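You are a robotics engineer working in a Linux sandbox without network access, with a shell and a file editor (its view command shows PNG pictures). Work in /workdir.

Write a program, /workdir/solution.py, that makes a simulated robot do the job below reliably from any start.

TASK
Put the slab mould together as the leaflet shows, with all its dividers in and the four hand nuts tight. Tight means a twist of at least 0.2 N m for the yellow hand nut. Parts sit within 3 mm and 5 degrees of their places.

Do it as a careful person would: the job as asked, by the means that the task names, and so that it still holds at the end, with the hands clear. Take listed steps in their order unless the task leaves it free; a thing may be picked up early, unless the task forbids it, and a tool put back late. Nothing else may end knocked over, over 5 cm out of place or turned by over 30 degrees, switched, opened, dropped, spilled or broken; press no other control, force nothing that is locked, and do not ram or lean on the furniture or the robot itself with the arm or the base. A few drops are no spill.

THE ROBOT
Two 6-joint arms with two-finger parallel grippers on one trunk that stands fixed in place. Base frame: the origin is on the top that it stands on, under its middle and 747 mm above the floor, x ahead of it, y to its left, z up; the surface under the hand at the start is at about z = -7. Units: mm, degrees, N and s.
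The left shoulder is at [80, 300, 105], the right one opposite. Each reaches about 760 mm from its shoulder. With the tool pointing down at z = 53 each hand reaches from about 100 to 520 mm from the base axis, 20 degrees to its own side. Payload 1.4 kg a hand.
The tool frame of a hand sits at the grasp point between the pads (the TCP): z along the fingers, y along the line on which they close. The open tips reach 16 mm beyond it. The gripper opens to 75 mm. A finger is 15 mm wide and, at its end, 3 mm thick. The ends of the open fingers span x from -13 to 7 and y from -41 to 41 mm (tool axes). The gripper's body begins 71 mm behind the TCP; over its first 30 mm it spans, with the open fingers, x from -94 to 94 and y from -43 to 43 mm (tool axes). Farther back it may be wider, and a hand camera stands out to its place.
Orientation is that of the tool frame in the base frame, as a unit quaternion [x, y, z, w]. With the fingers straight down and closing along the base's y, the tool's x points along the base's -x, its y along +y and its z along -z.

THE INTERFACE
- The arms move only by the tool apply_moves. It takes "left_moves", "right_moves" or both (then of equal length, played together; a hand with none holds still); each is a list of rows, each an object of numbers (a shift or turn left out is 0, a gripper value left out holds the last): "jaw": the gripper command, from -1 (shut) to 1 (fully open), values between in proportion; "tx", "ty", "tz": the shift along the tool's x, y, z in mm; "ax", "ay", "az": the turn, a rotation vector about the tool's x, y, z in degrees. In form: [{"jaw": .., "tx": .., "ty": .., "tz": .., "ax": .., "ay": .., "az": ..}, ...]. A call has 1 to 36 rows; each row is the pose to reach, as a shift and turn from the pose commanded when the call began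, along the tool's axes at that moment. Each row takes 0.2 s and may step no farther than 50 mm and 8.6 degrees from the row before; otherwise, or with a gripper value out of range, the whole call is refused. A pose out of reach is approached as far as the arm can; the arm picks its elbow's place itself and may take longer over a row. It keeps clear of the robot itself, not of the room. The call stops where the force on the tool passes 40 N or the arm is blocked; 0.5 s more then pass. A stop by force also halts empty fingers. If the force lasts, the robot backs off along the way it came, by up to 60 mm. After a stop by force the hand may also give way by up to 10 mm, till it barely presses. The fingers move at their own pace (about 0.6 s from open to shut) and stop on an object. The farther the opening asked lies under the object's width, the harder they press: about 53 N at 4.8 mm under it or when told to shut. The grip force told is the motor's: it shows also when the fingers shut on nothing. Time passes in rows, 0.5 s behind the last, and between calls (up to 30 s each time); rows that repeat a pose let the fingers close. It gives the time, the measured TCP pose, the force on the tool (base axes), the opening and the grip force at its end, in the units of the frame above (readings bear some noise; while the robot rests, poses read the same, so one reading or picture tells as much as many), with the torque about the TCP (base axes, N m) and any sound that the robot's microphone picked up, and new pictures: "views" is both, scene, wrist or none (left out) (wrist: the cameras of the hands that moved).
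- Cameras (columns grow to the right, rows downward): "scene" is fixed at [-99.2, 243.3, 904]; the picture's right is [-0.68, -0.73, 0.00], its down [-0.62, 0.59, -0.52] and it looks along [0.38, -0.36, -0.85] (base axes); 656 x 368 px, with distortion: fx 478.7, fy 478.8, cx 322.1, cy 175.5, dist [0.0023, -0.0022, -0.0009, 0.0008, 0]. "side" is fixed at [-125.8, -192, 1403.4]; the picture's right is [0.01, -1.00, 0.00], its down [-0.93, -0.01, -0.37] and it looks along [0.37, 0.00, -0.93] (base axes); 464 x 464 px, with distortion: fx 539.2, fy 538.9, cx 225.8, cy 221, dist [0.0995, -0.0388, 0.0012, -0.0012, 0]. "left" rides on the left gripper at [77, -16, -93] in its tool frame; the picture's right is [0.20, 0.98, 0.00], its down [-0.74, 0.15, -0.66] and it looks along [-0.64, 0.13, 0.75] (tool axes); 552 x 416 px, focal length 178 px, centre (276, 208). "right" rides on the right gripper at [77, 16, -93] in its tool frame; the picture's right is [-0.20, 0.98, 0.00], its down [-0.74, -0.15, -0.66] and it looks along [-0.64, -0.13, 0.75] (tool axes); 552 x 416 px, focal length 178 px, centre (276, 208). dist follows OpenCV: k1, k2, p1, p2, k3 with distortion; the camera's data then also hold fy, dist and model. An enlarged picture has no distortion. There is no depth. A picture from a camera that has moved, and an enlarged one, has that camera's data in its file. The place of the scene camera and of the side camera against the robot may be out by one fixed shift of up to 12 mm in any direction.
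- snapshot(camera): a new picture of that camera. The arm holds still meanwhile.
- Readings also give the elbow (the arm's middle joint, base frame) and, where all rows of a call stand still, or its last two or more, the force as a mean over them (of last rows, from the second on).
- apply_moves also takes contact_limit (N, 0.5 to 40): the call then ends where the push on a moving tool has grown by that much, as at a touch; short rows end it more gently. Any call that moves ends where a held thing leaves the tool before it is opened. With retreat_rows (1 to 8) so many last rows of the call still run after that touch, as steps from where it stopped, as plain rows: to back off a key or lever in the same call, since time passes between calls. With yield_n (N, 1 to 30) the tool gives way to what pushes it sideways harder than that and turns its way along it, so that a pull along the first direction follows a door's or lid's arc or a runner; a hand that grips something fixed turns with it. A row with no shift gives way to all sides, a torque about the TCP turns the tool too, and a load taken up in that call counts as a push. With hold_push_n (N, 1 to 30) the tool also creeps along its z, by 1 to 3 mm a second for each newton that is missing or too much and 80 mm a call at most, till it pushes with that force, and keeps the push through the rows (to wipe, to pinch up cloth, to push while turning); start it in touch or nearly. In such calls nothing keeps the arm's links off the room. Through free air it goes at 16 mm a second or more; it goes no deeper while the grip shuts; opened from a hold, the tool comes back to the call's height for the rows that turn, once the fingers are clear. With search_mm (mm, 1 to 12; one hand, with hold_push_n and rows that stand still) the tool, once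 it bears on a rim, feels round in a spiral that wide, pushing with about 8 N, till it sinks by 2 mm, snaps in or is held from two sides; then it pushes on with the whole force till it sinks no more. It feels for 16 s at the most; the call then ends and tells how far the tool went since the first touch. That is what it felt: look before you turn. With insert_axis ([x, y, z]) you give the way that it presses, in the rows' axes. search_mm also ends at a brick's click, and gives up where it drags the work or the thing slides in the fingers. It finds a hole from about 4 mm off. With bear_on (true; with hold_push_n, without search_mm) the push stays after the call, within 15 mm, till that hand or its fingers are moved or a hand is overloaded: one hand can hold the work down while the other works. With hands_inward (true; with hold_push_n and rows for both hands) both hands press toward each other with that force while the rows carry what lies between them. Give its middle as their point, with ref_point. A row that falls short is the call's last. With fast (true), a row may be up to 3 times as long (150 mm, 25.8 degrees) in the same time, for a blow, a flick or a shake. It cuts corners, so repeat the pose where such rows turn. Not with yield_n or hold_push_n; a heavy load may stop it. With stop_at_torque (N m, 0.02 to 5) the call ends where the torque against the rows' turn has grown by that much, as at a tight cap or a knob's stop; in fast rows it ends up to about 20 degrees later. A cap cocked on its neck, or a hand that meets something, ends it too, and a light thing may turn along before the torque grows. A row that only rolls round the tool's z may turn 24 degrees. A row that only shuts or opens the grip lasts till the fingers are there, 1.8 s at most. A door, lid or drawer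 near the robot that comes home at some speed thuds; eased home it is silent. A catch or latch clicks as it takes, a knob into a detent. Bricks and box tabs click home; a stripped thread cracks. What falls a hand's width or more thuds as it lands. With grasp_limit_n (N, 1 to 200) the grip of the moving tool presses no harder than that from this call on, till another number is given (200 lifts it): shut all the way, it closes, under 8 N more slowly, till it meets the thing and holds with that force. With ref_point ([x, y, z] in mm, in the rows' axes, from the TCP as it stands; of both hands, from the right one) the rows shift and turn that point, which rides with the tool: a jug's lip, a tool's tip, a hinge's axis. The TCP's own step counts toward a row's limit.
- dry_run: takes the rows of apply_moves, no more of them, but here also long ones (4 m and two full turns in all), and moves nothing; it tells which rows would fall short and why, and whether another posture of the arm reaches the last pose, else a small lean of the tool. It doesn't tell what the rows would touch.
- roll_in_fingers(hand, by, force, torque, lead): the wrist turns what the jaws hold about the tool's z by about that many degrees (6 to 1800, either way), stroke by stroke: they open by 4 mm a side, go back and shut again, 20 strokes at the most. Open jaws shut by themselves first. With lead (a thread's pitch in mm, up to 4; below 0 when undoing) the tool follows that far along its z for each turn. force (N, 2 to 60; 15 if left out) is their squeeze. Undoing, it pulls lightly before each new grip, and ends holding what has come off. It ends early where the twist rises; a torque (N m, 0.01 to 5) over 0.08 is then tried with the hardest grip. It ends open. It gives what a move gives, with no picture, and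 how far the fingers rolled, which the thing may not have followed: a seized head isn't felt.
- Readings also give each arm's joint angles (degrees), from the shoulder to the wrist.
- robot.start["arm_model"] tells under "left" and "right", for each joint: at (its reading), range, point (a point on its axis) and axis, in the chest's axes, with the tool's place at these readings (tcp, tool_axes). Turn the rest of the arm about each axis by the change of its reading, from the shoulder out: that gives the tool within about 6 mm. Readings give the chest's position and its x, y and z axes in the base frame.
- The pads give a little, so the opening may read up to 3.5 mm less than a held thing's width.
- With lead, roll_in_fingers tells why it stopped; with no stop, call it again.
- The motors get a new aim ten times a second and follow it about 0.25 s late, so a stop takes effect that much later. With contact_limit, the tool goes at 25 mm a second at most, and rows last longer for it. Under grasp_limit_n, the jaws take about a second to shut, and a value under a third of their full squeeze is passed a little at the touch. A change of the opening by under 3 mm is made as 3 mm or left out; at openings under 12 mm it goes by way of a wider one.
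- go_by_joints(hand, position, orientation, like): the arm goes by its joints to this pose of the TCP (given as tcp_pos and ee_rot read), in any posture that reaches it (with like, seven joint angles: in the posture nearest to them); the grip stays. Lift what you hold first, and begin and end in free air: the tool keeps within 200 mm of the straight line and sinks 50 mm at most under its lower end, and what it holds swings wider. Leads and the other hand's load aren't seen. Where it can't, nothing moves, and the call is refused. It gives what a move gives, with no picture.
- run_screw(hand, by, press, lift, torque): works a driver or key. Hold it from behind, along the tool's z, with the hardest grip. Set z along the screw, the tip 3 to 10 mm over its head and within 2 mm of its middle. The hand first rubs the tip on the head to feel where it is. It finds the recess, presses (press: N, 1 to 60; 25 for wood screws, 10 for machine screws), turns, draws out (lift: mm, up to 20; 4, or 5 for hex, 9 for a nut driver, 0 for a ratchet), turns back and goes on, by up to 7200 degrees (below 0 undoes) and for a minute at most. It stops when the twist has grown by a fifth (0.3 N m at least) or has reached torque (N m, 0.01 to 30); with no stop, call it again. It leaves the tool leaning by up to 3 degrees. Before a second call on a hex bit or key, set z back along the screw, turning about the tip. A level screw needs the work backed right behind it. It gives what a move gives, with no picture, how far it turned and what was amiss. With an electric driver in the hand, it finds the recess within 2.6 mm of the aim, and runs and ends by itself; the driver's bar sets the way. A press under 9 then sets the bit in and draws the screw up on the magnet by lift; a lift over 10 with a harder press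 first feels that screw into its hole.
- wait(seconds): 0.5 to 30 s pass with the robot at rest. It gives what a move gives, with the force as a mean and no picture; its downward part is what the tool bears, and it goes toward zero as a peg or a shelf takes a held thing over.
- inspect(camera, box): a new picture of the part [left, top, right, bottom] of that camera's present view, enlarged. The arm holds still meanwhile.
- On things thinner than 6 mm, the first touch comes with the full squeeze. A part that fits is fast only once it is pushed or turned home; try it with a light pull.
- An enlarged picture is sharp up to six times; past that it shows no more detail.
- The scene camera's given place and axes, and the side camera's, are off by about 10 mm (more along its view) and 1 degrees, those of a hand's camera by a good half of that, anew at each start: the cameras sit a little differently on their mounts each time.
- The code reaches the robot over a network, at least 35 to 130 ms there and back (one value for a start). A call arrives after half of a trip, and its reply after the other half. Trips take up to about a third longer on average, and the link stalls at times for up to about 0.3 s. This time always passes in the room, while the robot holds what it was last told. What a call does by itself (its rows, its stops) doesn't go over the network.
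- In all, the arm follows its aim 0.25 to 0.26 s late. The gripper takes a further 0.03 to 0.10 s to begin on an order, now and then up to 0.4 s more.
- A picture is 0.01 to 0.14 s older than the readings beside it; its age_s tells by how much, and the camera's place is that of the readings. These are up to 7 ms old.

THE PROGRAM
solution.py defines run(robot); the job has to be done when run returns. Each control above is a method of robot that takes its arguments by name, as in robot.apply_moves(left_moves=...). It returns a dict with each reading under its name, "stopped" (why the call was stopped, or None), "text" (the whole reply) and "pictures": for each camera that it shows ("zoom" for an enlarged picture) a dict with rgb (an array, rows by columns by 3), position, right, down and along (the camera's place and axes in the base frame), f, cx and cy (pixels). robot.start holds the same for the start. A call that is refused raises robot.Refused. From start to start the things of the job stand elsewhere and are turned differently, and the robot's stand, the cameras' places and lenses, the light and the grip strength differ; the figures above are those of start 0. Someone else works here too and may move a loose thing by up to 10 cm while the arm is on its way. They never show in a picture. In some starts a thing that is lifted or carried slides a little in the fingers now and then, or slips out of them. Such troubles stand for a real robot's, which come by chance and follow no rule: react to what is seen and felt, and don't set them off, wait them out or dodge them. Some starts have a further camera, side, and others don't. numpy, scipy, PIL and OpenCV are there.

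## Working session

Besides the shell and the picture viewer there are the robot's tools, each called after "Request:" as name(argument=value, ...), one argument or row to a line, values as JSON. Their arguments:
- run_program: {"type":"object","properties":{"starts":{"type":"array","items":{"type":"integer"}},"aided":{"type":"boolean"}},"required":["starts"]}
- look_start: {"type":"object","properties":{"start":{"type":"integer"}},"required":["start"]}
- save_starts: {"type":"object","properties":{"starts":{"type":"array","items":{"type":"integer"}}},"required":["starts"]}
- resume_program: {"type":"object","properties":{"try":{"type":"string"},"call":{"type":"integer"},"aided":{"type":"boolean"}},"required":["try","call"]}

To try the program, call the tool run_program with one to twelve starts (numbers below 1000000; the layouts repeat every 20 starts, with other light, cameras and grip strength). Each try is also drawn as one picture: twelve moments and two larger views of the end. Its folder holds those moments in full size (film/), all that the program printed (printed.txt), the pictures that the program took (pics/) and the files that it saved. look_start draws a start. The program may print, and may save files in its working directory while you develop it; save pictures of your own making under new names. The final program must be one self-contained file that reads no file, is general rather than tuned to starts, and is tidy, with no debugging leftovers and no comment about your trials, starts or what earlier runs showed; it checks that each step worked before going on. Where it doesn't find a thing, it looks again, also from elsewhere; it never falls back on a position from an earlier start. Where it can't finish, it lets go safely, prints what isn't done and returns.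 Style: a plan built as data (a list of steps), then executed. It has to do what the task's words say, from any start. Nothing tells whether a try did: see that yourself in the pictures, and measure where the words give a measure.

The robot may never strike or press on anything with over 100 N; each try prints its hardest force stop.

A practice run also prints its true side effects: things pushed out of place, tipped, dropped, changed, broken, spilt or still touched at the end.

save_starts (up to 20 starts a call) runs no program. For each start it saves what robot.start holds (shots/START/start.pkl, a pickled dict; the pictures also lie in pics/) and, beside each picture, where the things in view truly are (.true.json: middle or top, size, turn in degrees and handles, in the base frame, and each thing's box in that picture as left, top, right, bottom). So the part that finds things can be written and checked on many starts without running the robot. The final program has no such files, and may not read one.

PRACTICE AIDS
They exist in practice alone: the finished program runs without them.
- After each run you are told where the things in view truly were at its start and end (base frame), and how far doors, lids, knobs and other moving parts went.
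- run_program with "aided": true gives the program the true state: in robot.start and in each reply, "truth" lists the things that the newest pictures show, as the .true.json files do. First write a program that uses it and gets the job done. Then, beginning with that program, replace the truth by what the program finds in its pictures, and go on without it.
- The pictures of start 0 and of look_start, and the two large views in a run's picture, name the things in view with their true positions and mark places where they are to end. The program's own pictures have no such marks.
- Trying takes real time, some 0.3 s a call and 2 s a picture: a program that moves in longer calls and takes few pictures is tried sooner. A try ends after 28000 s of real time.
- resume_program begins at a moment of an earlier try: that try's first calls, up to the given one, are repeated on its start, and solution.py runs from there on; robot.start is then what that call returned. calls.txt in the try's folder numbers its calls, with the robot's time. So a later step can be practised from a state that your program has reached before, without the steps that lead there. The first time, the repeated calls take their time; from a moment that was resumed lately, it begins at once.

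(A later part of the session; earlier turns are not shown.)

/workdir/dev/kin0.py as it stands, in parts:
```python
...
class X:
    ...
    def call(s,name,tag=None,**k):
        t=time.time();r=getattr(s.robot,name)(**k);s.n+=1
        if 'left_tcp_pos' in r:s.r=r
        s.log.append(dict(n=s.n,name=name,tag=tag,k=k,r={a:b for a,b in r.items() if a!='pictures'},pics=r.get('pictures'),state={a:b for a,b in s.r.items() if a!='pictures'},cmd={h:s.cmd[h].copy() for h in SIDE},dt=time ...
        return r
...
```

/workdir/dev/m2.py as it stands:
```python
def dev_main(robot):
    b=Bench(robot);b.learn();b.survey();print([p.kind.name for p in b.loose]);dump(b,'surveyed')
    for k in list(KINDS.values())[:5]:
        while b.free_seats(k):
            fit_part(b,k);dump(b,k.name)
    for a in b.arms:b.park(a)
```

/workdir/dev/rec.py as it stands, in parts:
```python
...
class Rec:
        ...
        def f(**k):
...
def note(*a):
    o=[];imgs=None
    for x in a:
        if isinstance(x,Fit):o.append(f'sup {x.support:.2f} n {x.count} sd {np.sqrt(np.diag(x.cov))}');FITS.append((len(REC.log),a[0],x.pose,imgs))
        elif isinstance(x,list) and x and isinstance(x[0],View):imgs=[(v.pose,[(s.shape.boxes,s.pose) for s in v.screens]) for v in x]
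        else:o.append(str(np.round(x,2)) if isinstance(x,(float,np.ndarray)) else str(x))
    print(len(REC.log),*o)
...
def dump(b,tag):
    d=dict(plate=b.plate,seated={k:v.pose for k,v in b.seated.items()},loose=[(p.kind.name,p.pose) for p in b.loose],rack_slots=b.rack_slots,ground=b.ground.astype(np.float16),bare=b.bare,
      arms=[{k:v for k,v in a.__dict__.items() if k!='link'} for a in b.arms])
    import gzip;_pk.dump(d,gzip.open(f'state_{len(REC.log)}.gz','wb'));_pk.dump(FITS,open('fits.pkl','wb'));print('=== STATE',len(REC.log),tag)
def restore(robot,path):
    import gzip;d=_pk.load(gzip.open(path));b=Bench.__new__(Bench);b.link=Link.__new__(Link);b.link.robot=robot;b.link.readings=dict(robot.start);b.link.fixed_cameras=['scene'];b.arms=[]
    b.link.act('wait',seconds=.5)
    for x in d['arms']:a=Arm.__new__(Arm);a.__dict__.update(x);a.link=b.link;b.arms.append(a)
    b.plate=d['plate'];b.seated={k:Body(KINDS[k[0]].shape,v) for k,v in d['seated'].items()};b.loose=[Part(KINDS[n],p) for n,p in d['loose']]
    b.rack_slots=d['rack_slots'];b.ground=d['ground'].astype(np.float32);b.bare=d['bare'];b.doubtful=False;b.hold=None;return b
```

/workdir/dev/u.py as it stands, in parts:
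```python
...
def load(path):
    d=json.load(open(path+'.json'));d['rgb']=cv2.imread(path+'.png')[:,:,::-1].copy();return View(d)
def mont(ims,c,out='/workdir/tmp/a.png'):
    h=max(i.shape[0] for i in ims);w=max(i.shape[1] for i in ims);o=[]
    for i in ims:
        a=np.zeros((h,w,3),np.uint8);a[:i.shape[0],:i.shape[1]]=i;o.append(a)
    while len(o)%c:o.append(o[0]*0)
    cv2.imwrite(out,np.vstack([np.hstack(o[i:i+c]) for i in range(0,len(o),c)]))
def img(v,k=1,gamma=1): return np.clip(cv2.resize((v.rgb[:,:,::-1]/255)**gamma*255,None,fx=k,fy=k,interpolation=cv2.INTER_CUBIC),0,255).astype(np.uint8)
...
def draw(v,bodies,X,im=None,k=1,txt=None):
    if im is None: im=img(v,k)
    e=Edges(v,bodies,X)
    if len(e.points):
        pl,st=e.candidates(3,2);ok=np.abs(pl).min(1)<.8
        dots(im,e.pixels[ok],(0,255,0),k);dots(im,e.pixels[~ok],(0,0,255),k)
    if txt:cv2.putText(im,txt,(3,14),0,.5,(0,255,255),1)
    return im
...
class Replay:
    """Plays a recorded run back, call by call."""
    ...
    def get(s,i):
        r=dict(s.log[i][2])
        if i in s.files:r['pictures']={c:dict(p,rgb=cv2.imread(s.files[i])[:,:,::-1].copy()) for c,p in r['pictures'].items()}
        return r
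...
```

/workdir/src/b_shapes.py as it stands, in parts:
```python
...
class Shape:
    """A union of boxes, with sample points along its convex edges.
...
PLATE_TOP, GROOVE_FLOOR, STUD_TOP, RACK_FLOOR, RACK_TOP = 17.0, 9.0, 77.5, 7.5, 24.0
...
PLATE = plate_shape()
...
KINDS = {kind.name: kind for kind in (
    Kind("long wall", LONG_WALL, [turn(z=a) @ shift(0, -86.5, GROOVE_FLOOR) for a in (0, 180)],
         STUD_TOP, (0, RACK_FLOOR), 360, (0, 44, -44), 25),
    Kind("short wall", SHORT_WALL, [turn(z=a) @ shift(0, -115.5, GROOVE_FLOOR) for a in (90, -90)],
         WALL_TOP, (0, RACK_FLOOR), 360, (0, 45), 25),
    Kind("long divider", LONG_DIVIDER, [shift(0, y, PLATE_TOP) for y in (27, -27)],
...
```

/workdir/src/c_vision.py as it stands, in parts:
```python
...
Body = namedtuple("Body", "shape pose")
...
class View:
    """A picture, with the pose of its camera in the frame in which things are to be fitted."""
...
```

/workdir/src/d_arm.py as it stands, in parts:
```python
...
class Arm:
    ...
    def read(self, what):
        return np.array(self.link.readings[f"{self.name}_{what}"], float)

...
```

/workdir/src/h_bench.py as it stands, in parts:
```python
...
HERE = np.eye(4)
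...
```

Request:
run_program(
  starts=[14,18],
)

```text
start 14: the program ran to its end; ended at 476 s after 329 calls; force stops 0; side effects: sm long1 is still touched; picture: runs/012_start14/film.png
truly, at the start (base frame, mm): long mould wall middle [382.0, -276.0, 24.0], turned 15.0 degrees; short mould wall middle [361.0, -194.0, 24.0], turned 15.0 degrees; long mould wall middle [432.0, -219.0, 24.0], turned -165.0 degrees; short mould wall middle [350.0, -154.0, 24.0], turned 15.0 degrees; long divider middle [321.0, 445.0, 20.0], turned 7.0 degrees; long divider middle [325.0, 413.0, 20.0], turned 7.0 degrees; short divider middle [328.0, 381.0, 20.0], turned 7.0 degrees; short divider middle [332.0, 350.0, 20.0], turned 7.0 degrees; short divider middle [336.0, 318.0, 20.0], turned 7.0 degrees; short divider middle [339.0, 286.0, 20.0], turned 7.0 degrees; clamp bar middle [462.0, -438.0, -2.0], turned 179.0 degrees; clamp bar middle [462.0, -353.0, -2.0], turned -3.0 degrees; yellow hand nut middle [328.0, 531.0, -1.0], turned 177.0 degrees; yellow hand nut middle [164.0, 345.0, -1.0], turned -91.0 degrees; yellow hand nut middle [125.0, 492.0, -1.0], turned 13.0 degrees; yellow hand nut middle [502.0, 368.0, -1.0], turned -167.0 degrees
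truly, at the end (base frame, mm): long mould wall middle [392.0, 76.0, 28.0], turned 95.0 degrees; short mould wall middle [315.0, -48.0, 28.0], turned 5.0 degrees; long mould wall middle [219.0, 60.0, 28.0], turned -85.0 degrees; short mould wall middle [297.0, 183.0, 28.0], turned -175.0 degrees; long divider middle [278.0, 70.0, 52.0], turned -84.0 degrees; long divider middle [331.0, 73.0, 81.0], turned -84.0 degrees; short divider middle [328.0, 382.0, 20.0], turned 7.0 degrees; short divider middle [332.0, 350.0, 20.0], turned 7.0 degrees; short divider middle [336.0, 318.0, 20.0], turned 7.0 degrees; short divider middle [340.0, 286.0, 20.0], turned 7.0 degrees; clamp bar middle [462.0, -438.0, -2.0], turned 179.0 degrees; clamp bar middle [462.0, -353.0, -2.0], turned -3.0 degrees; yellow hand nut middle [328.0, 531.0, -1.0], turned 177.0 degrees; yellow hand nut middle [125.0, 492.0, -1.0], turned 13.0 degrees; yellow hand nut middle [502.0, 368.0, -1.0], turned -167.0 degrees; slab mould base middle [306.0, 67.0, 33.0], turned -85.0 degrees
 -0.49  0.72  0.14 -0.11  0.09]
300 over [ 1.52  0.86 49.33 -0.05 -3.95 -0.55]
305 held sup 0.57 n 123 sd [0.47 0.15 0.56 0.13 0.62 0.13] [ 0.07  0.07 -0.2  -0.04 -0.1   0.02]
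305 mould sup 0.71 n 683 sd [0.07 0.05 0.1  0.11 0.06 0.03] [ 0.33 -0.06  1.02  0.14 -0.1   0.08]
305 lined up [-0.26 -0.82 43.56 -0.13 -0.14  0.19] [-0.   -0.09 -0.18  0.07  0.05  0.02]
307 lined up [ 0.72 -0.47 42.26  0.14 -0.19 -0.17] [-0.07 -0.06 -0.25 -0.04 -0.04 -0.04]
308 at mouth [ 0.52  1.74 -3.14  0.26 -0.36  0.02] [ 0.1 -0.2  0.3]
309 down [ 0.14  1.28 27.91  0.04 -0.03 -0.06] [ 0.9 -0.6  0. ]
310 down [-0.84  0.21 25.49  0.87  0.29 -0.2 ] [-0.9 -0.2  2. ]
311 down [-0.81  0.34 24.46  0.77  0.1  -0.31] [-0.6 -1.   2. ]
312 down [-0.87  0.2  23.97  0.85  0.16 -0.2 ] [-0.4 -2.2  4.1]
314 held sup 0.59 n 132 sd [0.51 0.15 0.58 0.13 0.64 0.14] [-0.2  -0.02  0.39 -0.14  0.77 -0.02]
314 mould sup 0.72 n 612 sd [0.07 0.04 0.09 0.09 0.06 0.03] [0.16 0.53 0.45 0.32 0.   0.13]
314 end [-1.18  0.63 24.85  0.9   1.03 -0.26]
=== STATE 317 long divider
317 hop long divider left [ 0.    0.   37.92  0.   -7.    0.  ] 1 [322.33  70.78  17.  ]
320 part sup 0.85 n 187 sd [0.45 0.28 0.65 0.39 0.39 0.07] [ 0.26 -0.17 -1.12 -0.09  0.08  0.07]
323 gripped 3.0 [-0.52 -0.54  0.34 -0.04 -0.16  0.01] [-0.7  -0.96  0.42 -0.18 -0.01  0.18]
326 held sup 0.53 n 86 sd [0.64 0.26 0.77 0.29 0.76 0.16] [ 0.15 -0.28 -0.14  0.02 -0.24 -0.14]
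326 held sup 0.62 n 105 sd [0.7  0.34 0.63 0.52 0.93 0.18] [ 2.2  -1.08  2.93 -0.34 -4.41 -0.88]
329 held sup 0.52 n 98 sd [0.48 0.18 0.72 0.16 0.63 0.13] [ 0.24  0.06 -0.26  0.09 -0.26 -0.13]
329 held sup 0.52 n 100 sd [0.67 0.2  0.88 0.2  0.89 0.17] [ 0.53  0.05 -0.21  0.06 -0.63 -0.19]
Traceback (most recent call last):
  File "solution.py", line 1627, in run
    try: dev_main(REC)
         ~~~~~~~~^^^^^
  File "solution.py", line 1652, in dev_main
    fit_part(b,k);dump(b,k.name)
    ~~~~~~~~^^^^^
  File "solution.py", line 1594, in fit_part
    insert(hold, seat)
    ~~~~~~^^^^^^^^^^^^
  File "solution.py", line 1547, in insert
    hold.sight_mould()
    ~~~~~~~~~~~~~~~~^^
  File "solution.py", line 1471, in sight_mould
    views = screened(self.look(), [Body(self.part.shape, self.pose()), Body(STUD_SET, self.plate)])
                     ~~~~~~~~~^^
  File "solution.py", line 1467, in look
    raise Trouble(f"the {self.part.kind.name} can't be made out in the fingers")
<run_path>.Trouble: the long divider can't be made out in the fingers
real s 444 cpu 26 calls 329

start 18: the program ran to its end; ended at 519 s after 351 calls; force stops 0; side effects: sm cross3 is still touched; picture: runs/012_start18/film.png
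truly, at the start (base frame, mm): long mould wall middle [359.0, -90.0, 27.0], turned -2.0 degrees; short mould wall middle [425.0, 63.0, 19.0], turned 176.0 degrees; long mould wall middle [361.0, -48.0, 27.0], turned -2.0 degrees; short mould wall middle [364.0, 36.0, 27.0], turned -2.0 degrees; long divider middle [390.0, 669.0, 22.0], turned -14.0 degrees; long divider middle [382.0, 638.0, 22.0], turned -14.0 degrees; short divider middle [374.0, 607.0, 22.0], turned -14.0 degrees; short divider middle [367.0, 576.0, 22.0], turned -14.0 degrees; short divider middle [359.0, 545.0, 22.0], turned -14.0 degrees; short divider middle [351.0, 514.0, 22.0], turned -14.0 degrees; clamp bar middle [367.0, -145.0, 1.0], turned -2.0 degrees; clamp bar middle [419.0, -287.0, 1.0], turned -163.0 degrees; yellow hand nut middle [115.0, 582.0, 1.0], turned -60.0 degrees; yellow hand nut middle [488.0, 434.0, 1.0], turned 11.0 degrees; yellow hand nut middle [432.0, 770.0, 1.0], turned -159.0 degrees; yellow hand nut middle [519.0, 496.0, 1.0], turned -17.0 degrees
truly, at the end (base frame, mm): long mould wall middle [242.0, 239.0, 31.0], turned -91.0 degrees; short mould wall middle [330.0, 354.0, 31.0], turned 179.0 degrees; long mould wall middle [416.0, 237.0, 31.0], turned 89.0 degrees; short mould wall middle [327.0, 123.0, 31.0], turned -1.0 degrees; long divider middle [358.0, 233.0, 55.0], turned -91.0 degrees; long divider middle [277.0, 239.0, 43.0], turned -69.0 degrees; short divider middle [374.0, 607.0, 22.0], turned -14.0 degrees; short divider middle [367.0, 576.0, 22.0], turned -14.0 degrees; short divider middle [359.0, 545.0, 22.0], turned -14.0 degrees; short divider middle [327.0, 281.0, 90.0], turned -3.0 degrees; clamp bar middle [367.0, -145.0, 1.0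], turned -2.0 degrees; clamp bar middle [419.0, -287.0, 1.0], turned -163.0 degrees; yellow hand nut middle [115.0, 582.0, 1.0], turned -60.0 degrees; yellow hand nut middle [488.0, 434.0, 1.0], turned 11.0 degrees; yellow hand nut middle [432.0, 770.0, 1.0], turned -159.0 degrees; yellow hand nut middle [519.0, 496.0, 1.0], turned -17.0 degrees
 -0.02]
321 held sup 0.80 n 211 sd [0.41 0.12 0.66 0.11 0.62 0.12] [ 0.79  0.37 -2.67 -0.28 -0.75 -0.09]
321 mould sup 0.61 n 841 sd [0.05 0.04 0.08 0.08 0.06 0.02] [-0.1  -0.64  0.83 -0.16  0.14 -0.  ]
321 over [ 2.36  1.69 50.21  0.16 -1.01  0.07]
326 held sup 0.78 n 204 sd [0.43 0.13 0.73 0.12 0.63 0.12] [ 0.23  0.16 -1.41 -0.16  0.09  0.01]
326 mould sup 0.61 n 830 sd [0.05 0.04 0.08 0.08 0.06 0.02] [ 0.43 -0.79  0.97 -0.21  0.2   0.21]
326 lined up [ 0.09  0.41 42.13  0.09  0.12 -0.01] [ 0.23 -0.04 -0.08 -0.28 -0.11  0.03]
328 lined up [ 0.93  0.06 42.58 -0.1   0.01  0.04] [ 0.08  0.03  0.01 -0.23 -0.17  0.07]
329 at mouth [-0.43  0.35 -4.07 -0.19 -0.   -0.03] [ 0.7 -0.7 -0.7]
330 down [-0.96 -0.11 28.79 -0.32  0.49  0.29] [-0.6 -0.5  0.6]
331 down [-5.68 -1.17 25.58 -0.69  1.76 -0.03] [-0.3  0.6  1.7]
332 down [-6.42 -1.82 24.25 -0.94  2.34 -0.1 ] [-0.7  0.9  2.4]
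333 down [-6.78 -2.1  24.11 -1.04  2.44 -0.1 ] [1.2 1.1 5.3]
335 held sup 0.78 n 204 sd [0.44 0.13 0.67 0.11 0.64 0.12] [-0.02  0.07 -0.61 -0.05  0.19 -0.07]
335 mould sup 0.61 n 769 sd [0.05 0.04 0.08 0.07 0.05 0.02] [ 1.39 -0.55 -0.12 -0.15 -0.15  0.03]
335 end [-7.45 -2.26 24.67 -1.16  2.97  0.  ]
=== STATE 338 long divider
338 hop short divider left [  2.    -0.    39.65  23.49  -0.   178.46] 0 [332.8  266.66  17.  ]
341 part sup 0.92 n 231 sd [0.24 0.18 0.94 0.18 0.24 0.07] [-0.43  1.2  -1.74 -0.23  0.46 -0.14]
345 gripped 2.9 [-0.1  -0.53  0.29  0.    0.12 -0.07] [-0.1  -0.53  0.29  0.    0.12 -0.07]
348 held sup 0.89 n 170 sd [0.2  0.14 0.8  0.14 0.22 0.1 ] [-0.25 -0.2  -1.81 -0.01  0.25 -0.  ]
351 held sup 0.92 n 178 sd [0.2  0.15 0.81 0.14 0.21 0.09] [-0.06 -0.33 -0.93 -0.08 -0.19 -0.14]
351 mould sup 0.13 n 272 sd [0.16 0.16 0.15 0.1  0.1  0.07] [ 2.38  1.53  1.46 -0.15  0.45  0.67]
Traceback (most recent call last):
  File "solution.py", line 1627, in run
    try: dev_main(REC)
         ~~~~~~~~^^^^^
  File "solution.py", line 1652, in dev_main
    fit_part(b,k);dump(b,k.name)
    ~~~~~~~~^^^^^
  File "solution.py", line 1594, in fit_part
    insert(hold, seat)
    ~~~~~~^^^^^^^^^^^^
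  File "solution.py", line 1547, in insert
    hold.sight_mould()
    ~~~~~~~~~~~~~~~~^^
  File "solution.py", line 1472, in sight_mould
    self.plate = see_mould(self.bench, views).pose
                 ~~~~~~~~~^^^^^^^^^^^^^^^^^^^
  File "solution.py", line 1479, in see_mould
    raise Lost("the mould is not where it was")
<run_path>.Lost: the mould is not where it was
real s 473 cpu 27 calls 351
```

```bash
cd /workdir && grep -v "sup 0\.[6-9]" runs/012_start14/printed.txt | cut -c1-150 | head -90; ls runs/012_start14 runs/012_start14/film
```

```text
['long wall', 'long wall', 'short wall', 'short wall', 'long divider', 'long divider', 'short divider', 'short divider', 'short divider', 'short divid
=== STATE 140 surveyed
140 hop long wall right [  0.     0.    41.92  10.99  -0.   179.66] 1 [209.27  60.79   9.  ]
146 gripped 14.8 [ 0.03 -0.21 -0.19 -0.14 -0.05 -0.1 ] [-0.23 -0.78 -0.17 -0.12 -0.15  0.06]
152 over [ 1.85 -2.26 76.67 -0.54 -0.43 -0.35]
157 lined up [-0.1  -1.16 70.93 -0.2  -0.2  -0.08] [-0.09 -0.4  -0.58  0.28  0.06 -0.13]
159 lined up [ 0.14  0.57 70.35 -0.05 -0.16 -0.13] [-0.13 -0.67 -0.24  0.08  0.08 -0.25]
160 at mouth [ 0.58  0.27 -5.34 -0.11 -0.12  0.05] [-0.7 -1.  -1.6]
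161 down [ 0.47  0.12 53.97  0.02 -0.08  0.04] [-1.7 -4.3 -4. ]
162 down [ 1.26  2.33 44.86  0.44  0.26 -0.06] [-2.5 -3.4 -3.2]
163 down [ 0.72  1.5  37.62  0.32  0.09 -0.09] [-0.7 -2.  -3.2]
164 down [-0.37 -0.14 27.48 -0.02  0.06  0.21] [-2.2 -4.5 -3.4]
165 down [-0.47 -0.13 18.72  0.08  0.23  0.21] [-0.7  0.2 -2.3]
166 down [ 0.35  0.44  9.78  0.31 -0.13  0.06] [-0.6 -1.2 -2.6]
167 down [ 0.22  0.49  1.12  0.31  0.09 -0.03] [-0.4  1.2 -2.4]
168 down [ 0.45  0.44  1.22  0.4   0.04 -0.04] [-0.6  1.3 -0.7]
170 end [ 0.55 -0.31  1.5   0.37  0.02 -0.03]
=== STATE 173 long wall
173 hop long wall right [  0.     0.    43.11   0.   -30.     0.  ] 0 [381.6   76.03   9.  ]
179 gripped 14.4 [-0.12 -0.51  0.89 -0.   -0.02  0.17] [ 0.09 -0.51  0.43 -0.2  -0.06  0.07]
185 over [-6.45  1.   72.61  0.65  1.45 -0.6 ]
190 lined up [-2.31 -0.13 72.2   0.27  0.37 -0.15] [ 0.08 -0.5  -0.24 -0.48 -0.3   0.01]
192 lined up [ 0.28  1.15 68.82  0.19  0.11 -0.09] [-0.09 -0.41 -0.57 -0.52 -0.41 -0.07]
193 at mouth [ 0.35 -0.36 -3.75 -0.   -0.09 -0.02] [-3.  -2.6 -3.2]
194 down [-0.36  0.26 51.52  0.14  0.18 -0.09] [-5.8 -4.9 -4.4]
195 down [-0.59 -0.38 39.6   0.28  0.1  -0.12] [-3.1 -2.5 -3.7]
196 down [-1.22 -1.63 28.42  0.21 -0.04 -0.18] [ 1.6  2.3 -0.6]
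197 down [-0.2  -0.9  19.41  0.26 -0.04 -0.1 ] [ 5.8  4.8 -0.3]
198 down [-0.32 -0.23  6.43  0.19 -0.18  0.02] [ 0.2  0.5 -2.3]
199 down [-0.21 -0.79  0.2  -0.39 -0.11 -0.16] [-2.5 -3.  -2.5]
200 down [ 0.58 -0.09  0.06 -0.23  0.01  0.01] [-2.9 -2.4 -3.1]
202 end [-0.19 -0.87  0.47 -0.11  0.14 -0.02]
=== STATE 205 long wall
205 hop short wall right [ 0.    0.   41.92  0.   -7.    0.  ] 1 [305.61 -46.65   9.  ]
212 gripped 14.4 [-0.9  -0.26 -0.59 -0.01 -0.07  0.14] [-0.85  0.09 -0.59  0.08 -0.08  0.02]
218 over [-0.68 -0.03 56.99 -0.19 -0.1   0.18]
223 lined up [-0.79  0.31 52.51  0.03 -0.11  0.16] [-0.16 -0.13 -0.43  0.2  -0.24 -0.23]
225 lined up [ 0.64  0.79 50.58  0.04  0.03  0.13] [-0.14 -0.26 -0.29  0.2  -0.16 -0.03]
226 at mouth [ 1.17 -1.19 -3.69 -0.04 -0.03 -0.05] [3.7 2.4 0.8]
227 down [-0.09  0.69 35.87 -0.08  0.05  0.09] [5.1 3.1 1.2]
228 down [ 0.73 -0.33 26.32  0.03 -0.11  0.01] [-0.4 -1.1 -1.6]
229 down [-0.08  0.09 17.46  0.15 -0.27  0.08] [ 0.2  0.  -1.5]
230 down [ 0.71 -0.08  9.12  0.04 -0.11 -0.1 ] [-1.6 -0.7  0. ]
231 down [ 0.48 -0.6   1.45  0.09 -0.19 -0.01] [-1.6 -1.2 -1.6]
232 down [ 0.42 -0.08  1.01  0.19 -0.49  0.05] [-0.9 -1.  -0.2]
234 end [ 0.33  0.01  0.7   0.47 -0.52  0.07]
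=== STATE 237 short wall
237 hop short wall right [ 0.    0.   41.92  0.   -7.    0.  ] None [140. -20.   0.]
244 gripped 14.4 [ 0.02 -0.56 -0.51  0.04 -0.09  0.36] [ 0.18 -0.12 -0.61  0.14 -0.01  0.19]
247 held sup 1.00 n 132 sd [0.44 0.26 0.37 0.29 0.49 0.14] [ 0.27 -0.19  0.46  0.13 -0.48  0.16]
253 set down [ 0.56 -1.16 -2.2   0.12 -0.31 -0.13]
256 hop short wall left [  0.     0.    41.92  10.99  -0.   179.66] 0 [285.26 183.46   9.  ]
263 gripped 14.4 [ 0.27 -0.01 -0.    0.05  0.   -0.11] [ 0.25 -0.11  0.02  0.01 -0.09 -0.2 ]
269 over [ 1.11 -0.57 58.92 -0.27  0.16 -0.67]
274 lined up [-0.76 -0.07 51.7  -0.08 -0.09  0.33] [-0.21 -0.28 -0.08 -0.03 -0.12  0.04]
276 lined up [-1.34  1.88 50.74  0.13  0.34 -0.17] [-0.22 -0.24 -0.16  0.08 -0.1  -0.05]
277 at mouth [-0.2   0.62 -3.33  0.08  0.03  0.05] [ 0.2 -0.7 -1.2]
278 down [ 0.72  0.33 34.89  0.03 -0.05 -0.08] [-0.6  0.2 -1.4]
279 down [ 0.1  -0.92 26.44  0.   -0.27 -0.07] [-1.4  0.8 -1.5]
280 down [ 0.2  -0.41 16.92 -0.04 -0.    0.19] [ 1.3 -0.9 -0.5]
281 down [ 0.77 -0.09  8.23 -0.03 -0.    0.13] [-1.   0.1 -0.8]
282 down [ 0.3  -0.13  0.61  0.12  0.12 -0.17] [-1.8  0.3  0. ]
283 down [-0.23  0.25  0.4   0.18  0.21 -0.07] [-0.7 -0.1  1.1]
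285 end [ 0.05  0.36  0.96 -0.1   0.03 -0.2 ]
=== STATE 288 short wall
288 hop long divider left [ 0.    0.   37.92  0.   -7.    0.  ] 0 [268.54  66.03  17.  ]
294 gripped 3.0 [-0.26 -0.14  0.    0.14  0.11  0.14] [ 0.2   0.11  0.04  0.25  0.17 -0.03]
300 held sup 0.40 n 67 sd [0.69 0.27 1.03 0.29 0.8  0.17] [ 0.12  0.02 -0.16 -0.   -0.19 -0.03]
300 held sup 0.57 n 120 sd [0.64 0.18 0.78 0.16 0.87 0.17] [ 2.86  0.03 -1.7  -0.47 -3.92 -0.66]
300 over [ 1.52  0.86 49.33 -0.05 -3.95 -0.55]
305 held sup 0.57 n 123 sd [0.47 0.15 0.56 0.13 0.62 0.13] [ 0.07  0.07 -0.2  -0.04 -0.1   0.02]
305 lined up [-0.26 -0.82 43.56 -0.13 -0.14  0.19] [-0.   -0.09 -0.18  0.07  0.05  0.02]
307 lined up [ 0.72 -0.47 42.26  0.14 -0.19 -0.17] [-0.07 -0.06 -0.25 -0.04 -0.04 -0.04]
308 at mouth [ 0.52  1.74 -3.14  0.26 -0.36  0.02] [ 0.1 -0.2  0.3]
309 down [ 0.14  1.28 27.91  0.04 -0.03 -0.06] [ 0.9 -0.6  0. ]
310 down [-0.84  0.21 25.49  0.87  0.29 -0.2 ] [-0.9 -0.2  2. ]
311 down [-0.81  0.34 24.46  0.77  0.1  -0.31] [-0.6 -1.   2. ]
312 down [-0.87  0.2  23.97  0.85  0.16 -0.2 ] [-0.4 -2.2  4.1]
314 held sup 0.59 n 132 sd [0.51 0.15 0.58 0.13 0.64 0.14] [-0.2  -0.02  0.39 -0.14  0.77 -0.02]
314 end [-1.18  0.63 24.85  0.9   1.03 -0.26]
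=== STATE 317 long divider
317 hop long divider left [ 0.    0.   37.92  0.   -7.    0.  ] 1 [322.33  70.78  17.  ]
323 gripped 3.0 [-0.52 -0.54  0.34 -0.04 -0.16  0.01] [-0.7  -0.96  0.42 -0.18 -0.01  0.18]
326 held sup 0.53 n 86 sd [0.64 0.26 0.77 0.29 0.76 0.16] [ 0.15 -0.28 -0.14  0.02 -0.24 -0.14]
329 held sup 0.52 n 98 sd [0.48 0.18 0.72 0.16 0.63 0.13] [ 0.24  0.06 -0.26  0.09 -0.26 -0.13]
329 held sup 0.52 n 100 sd [0.67 0.2  0.88 0.2  0.89 0.17] [ 0.53  0.05 -0.21  0.06 -0.63 -0.19]
Traceback (most recent call last):
  File "solution.py", line 1627, in run
    try: dev_main(REC)
         ~~~~~~~~^^^^^
runs/012_start14:
calls.txt
film
film.png
fits.pkl
log.pkl
pics
printed.txt
solution.py
state_140.gz
state_173.gz
state_205.gz
state_237.gz
state_288.gz
state_317.gz

runs/012_start14/film:
00_0s.png
01_24s.png
02_48s.png
03_78s.png
04_104s.png
05_131s.png
06_170s.png
07_214s.png
08_267s.png
09_334s.png
10_392s.png
11_476s.png
```

View /workdir/runs/012_start14/film.png

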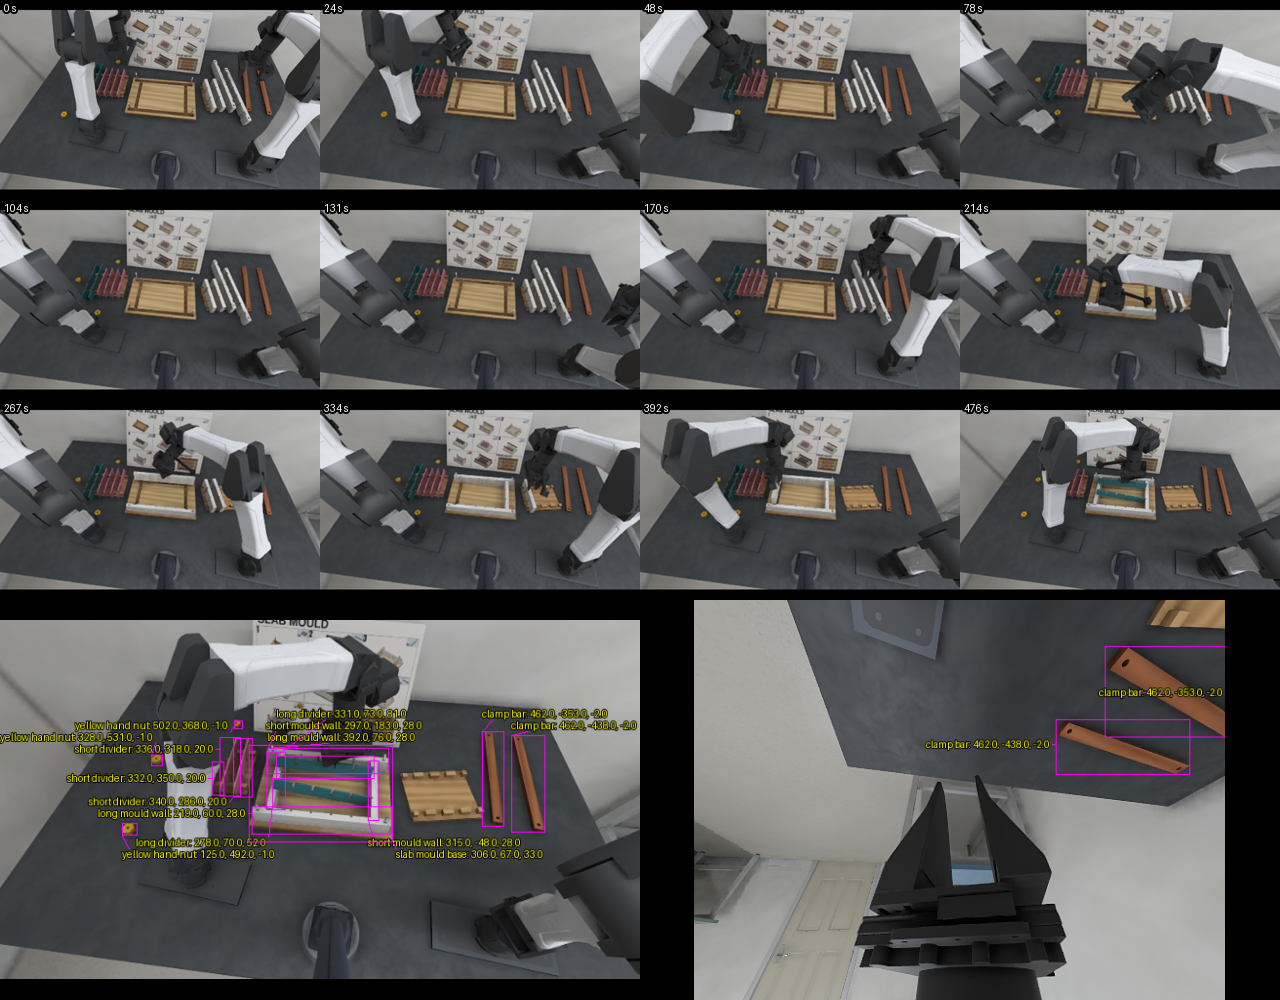

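```bash
cd /workdir
cat > dev/sh.py <<'E'
exec(open('/workdir/dev/u.py').read())
R=Replay(sys.argv[1]);F=pickle.load(open(R.dir+'/fits.pkl','rb'));shape=eval(sys.argv[2]);ims=[]
for n in map(int,sys.argv[3:]):
    fs=[f for f in F if f[0]==n];m=len(fs[0][3])
    for j in range(m):
        v=View(list(R.get(n-m+j)['pictures'].values())[0]);im=img(v)
        for _,name,X,vs in {f[1]:f for f in fs}.values():
            v.pose=vs[j][0];v.screens=[Body(Shape(None,b),p) for b,p in vs[j][1]]
            B=[Body(shape,HERE)] if name!='mould' else [Body(PLATE,HERE)]+[Body(k.shape,s) for k in itertools.takewhile(lambda k:k.shape is not shape,KINDS.values()) for s in k.seats]
            draw(v,B,X,im,txt=str(n))
        ims.append(im)
mont(ims,3 if m==3 or len(ims)==6 else 2)
E
python3 dev/sh.py 012_start14 LONG_DIVIDER 305 314 329
```

```text
(no output)
```

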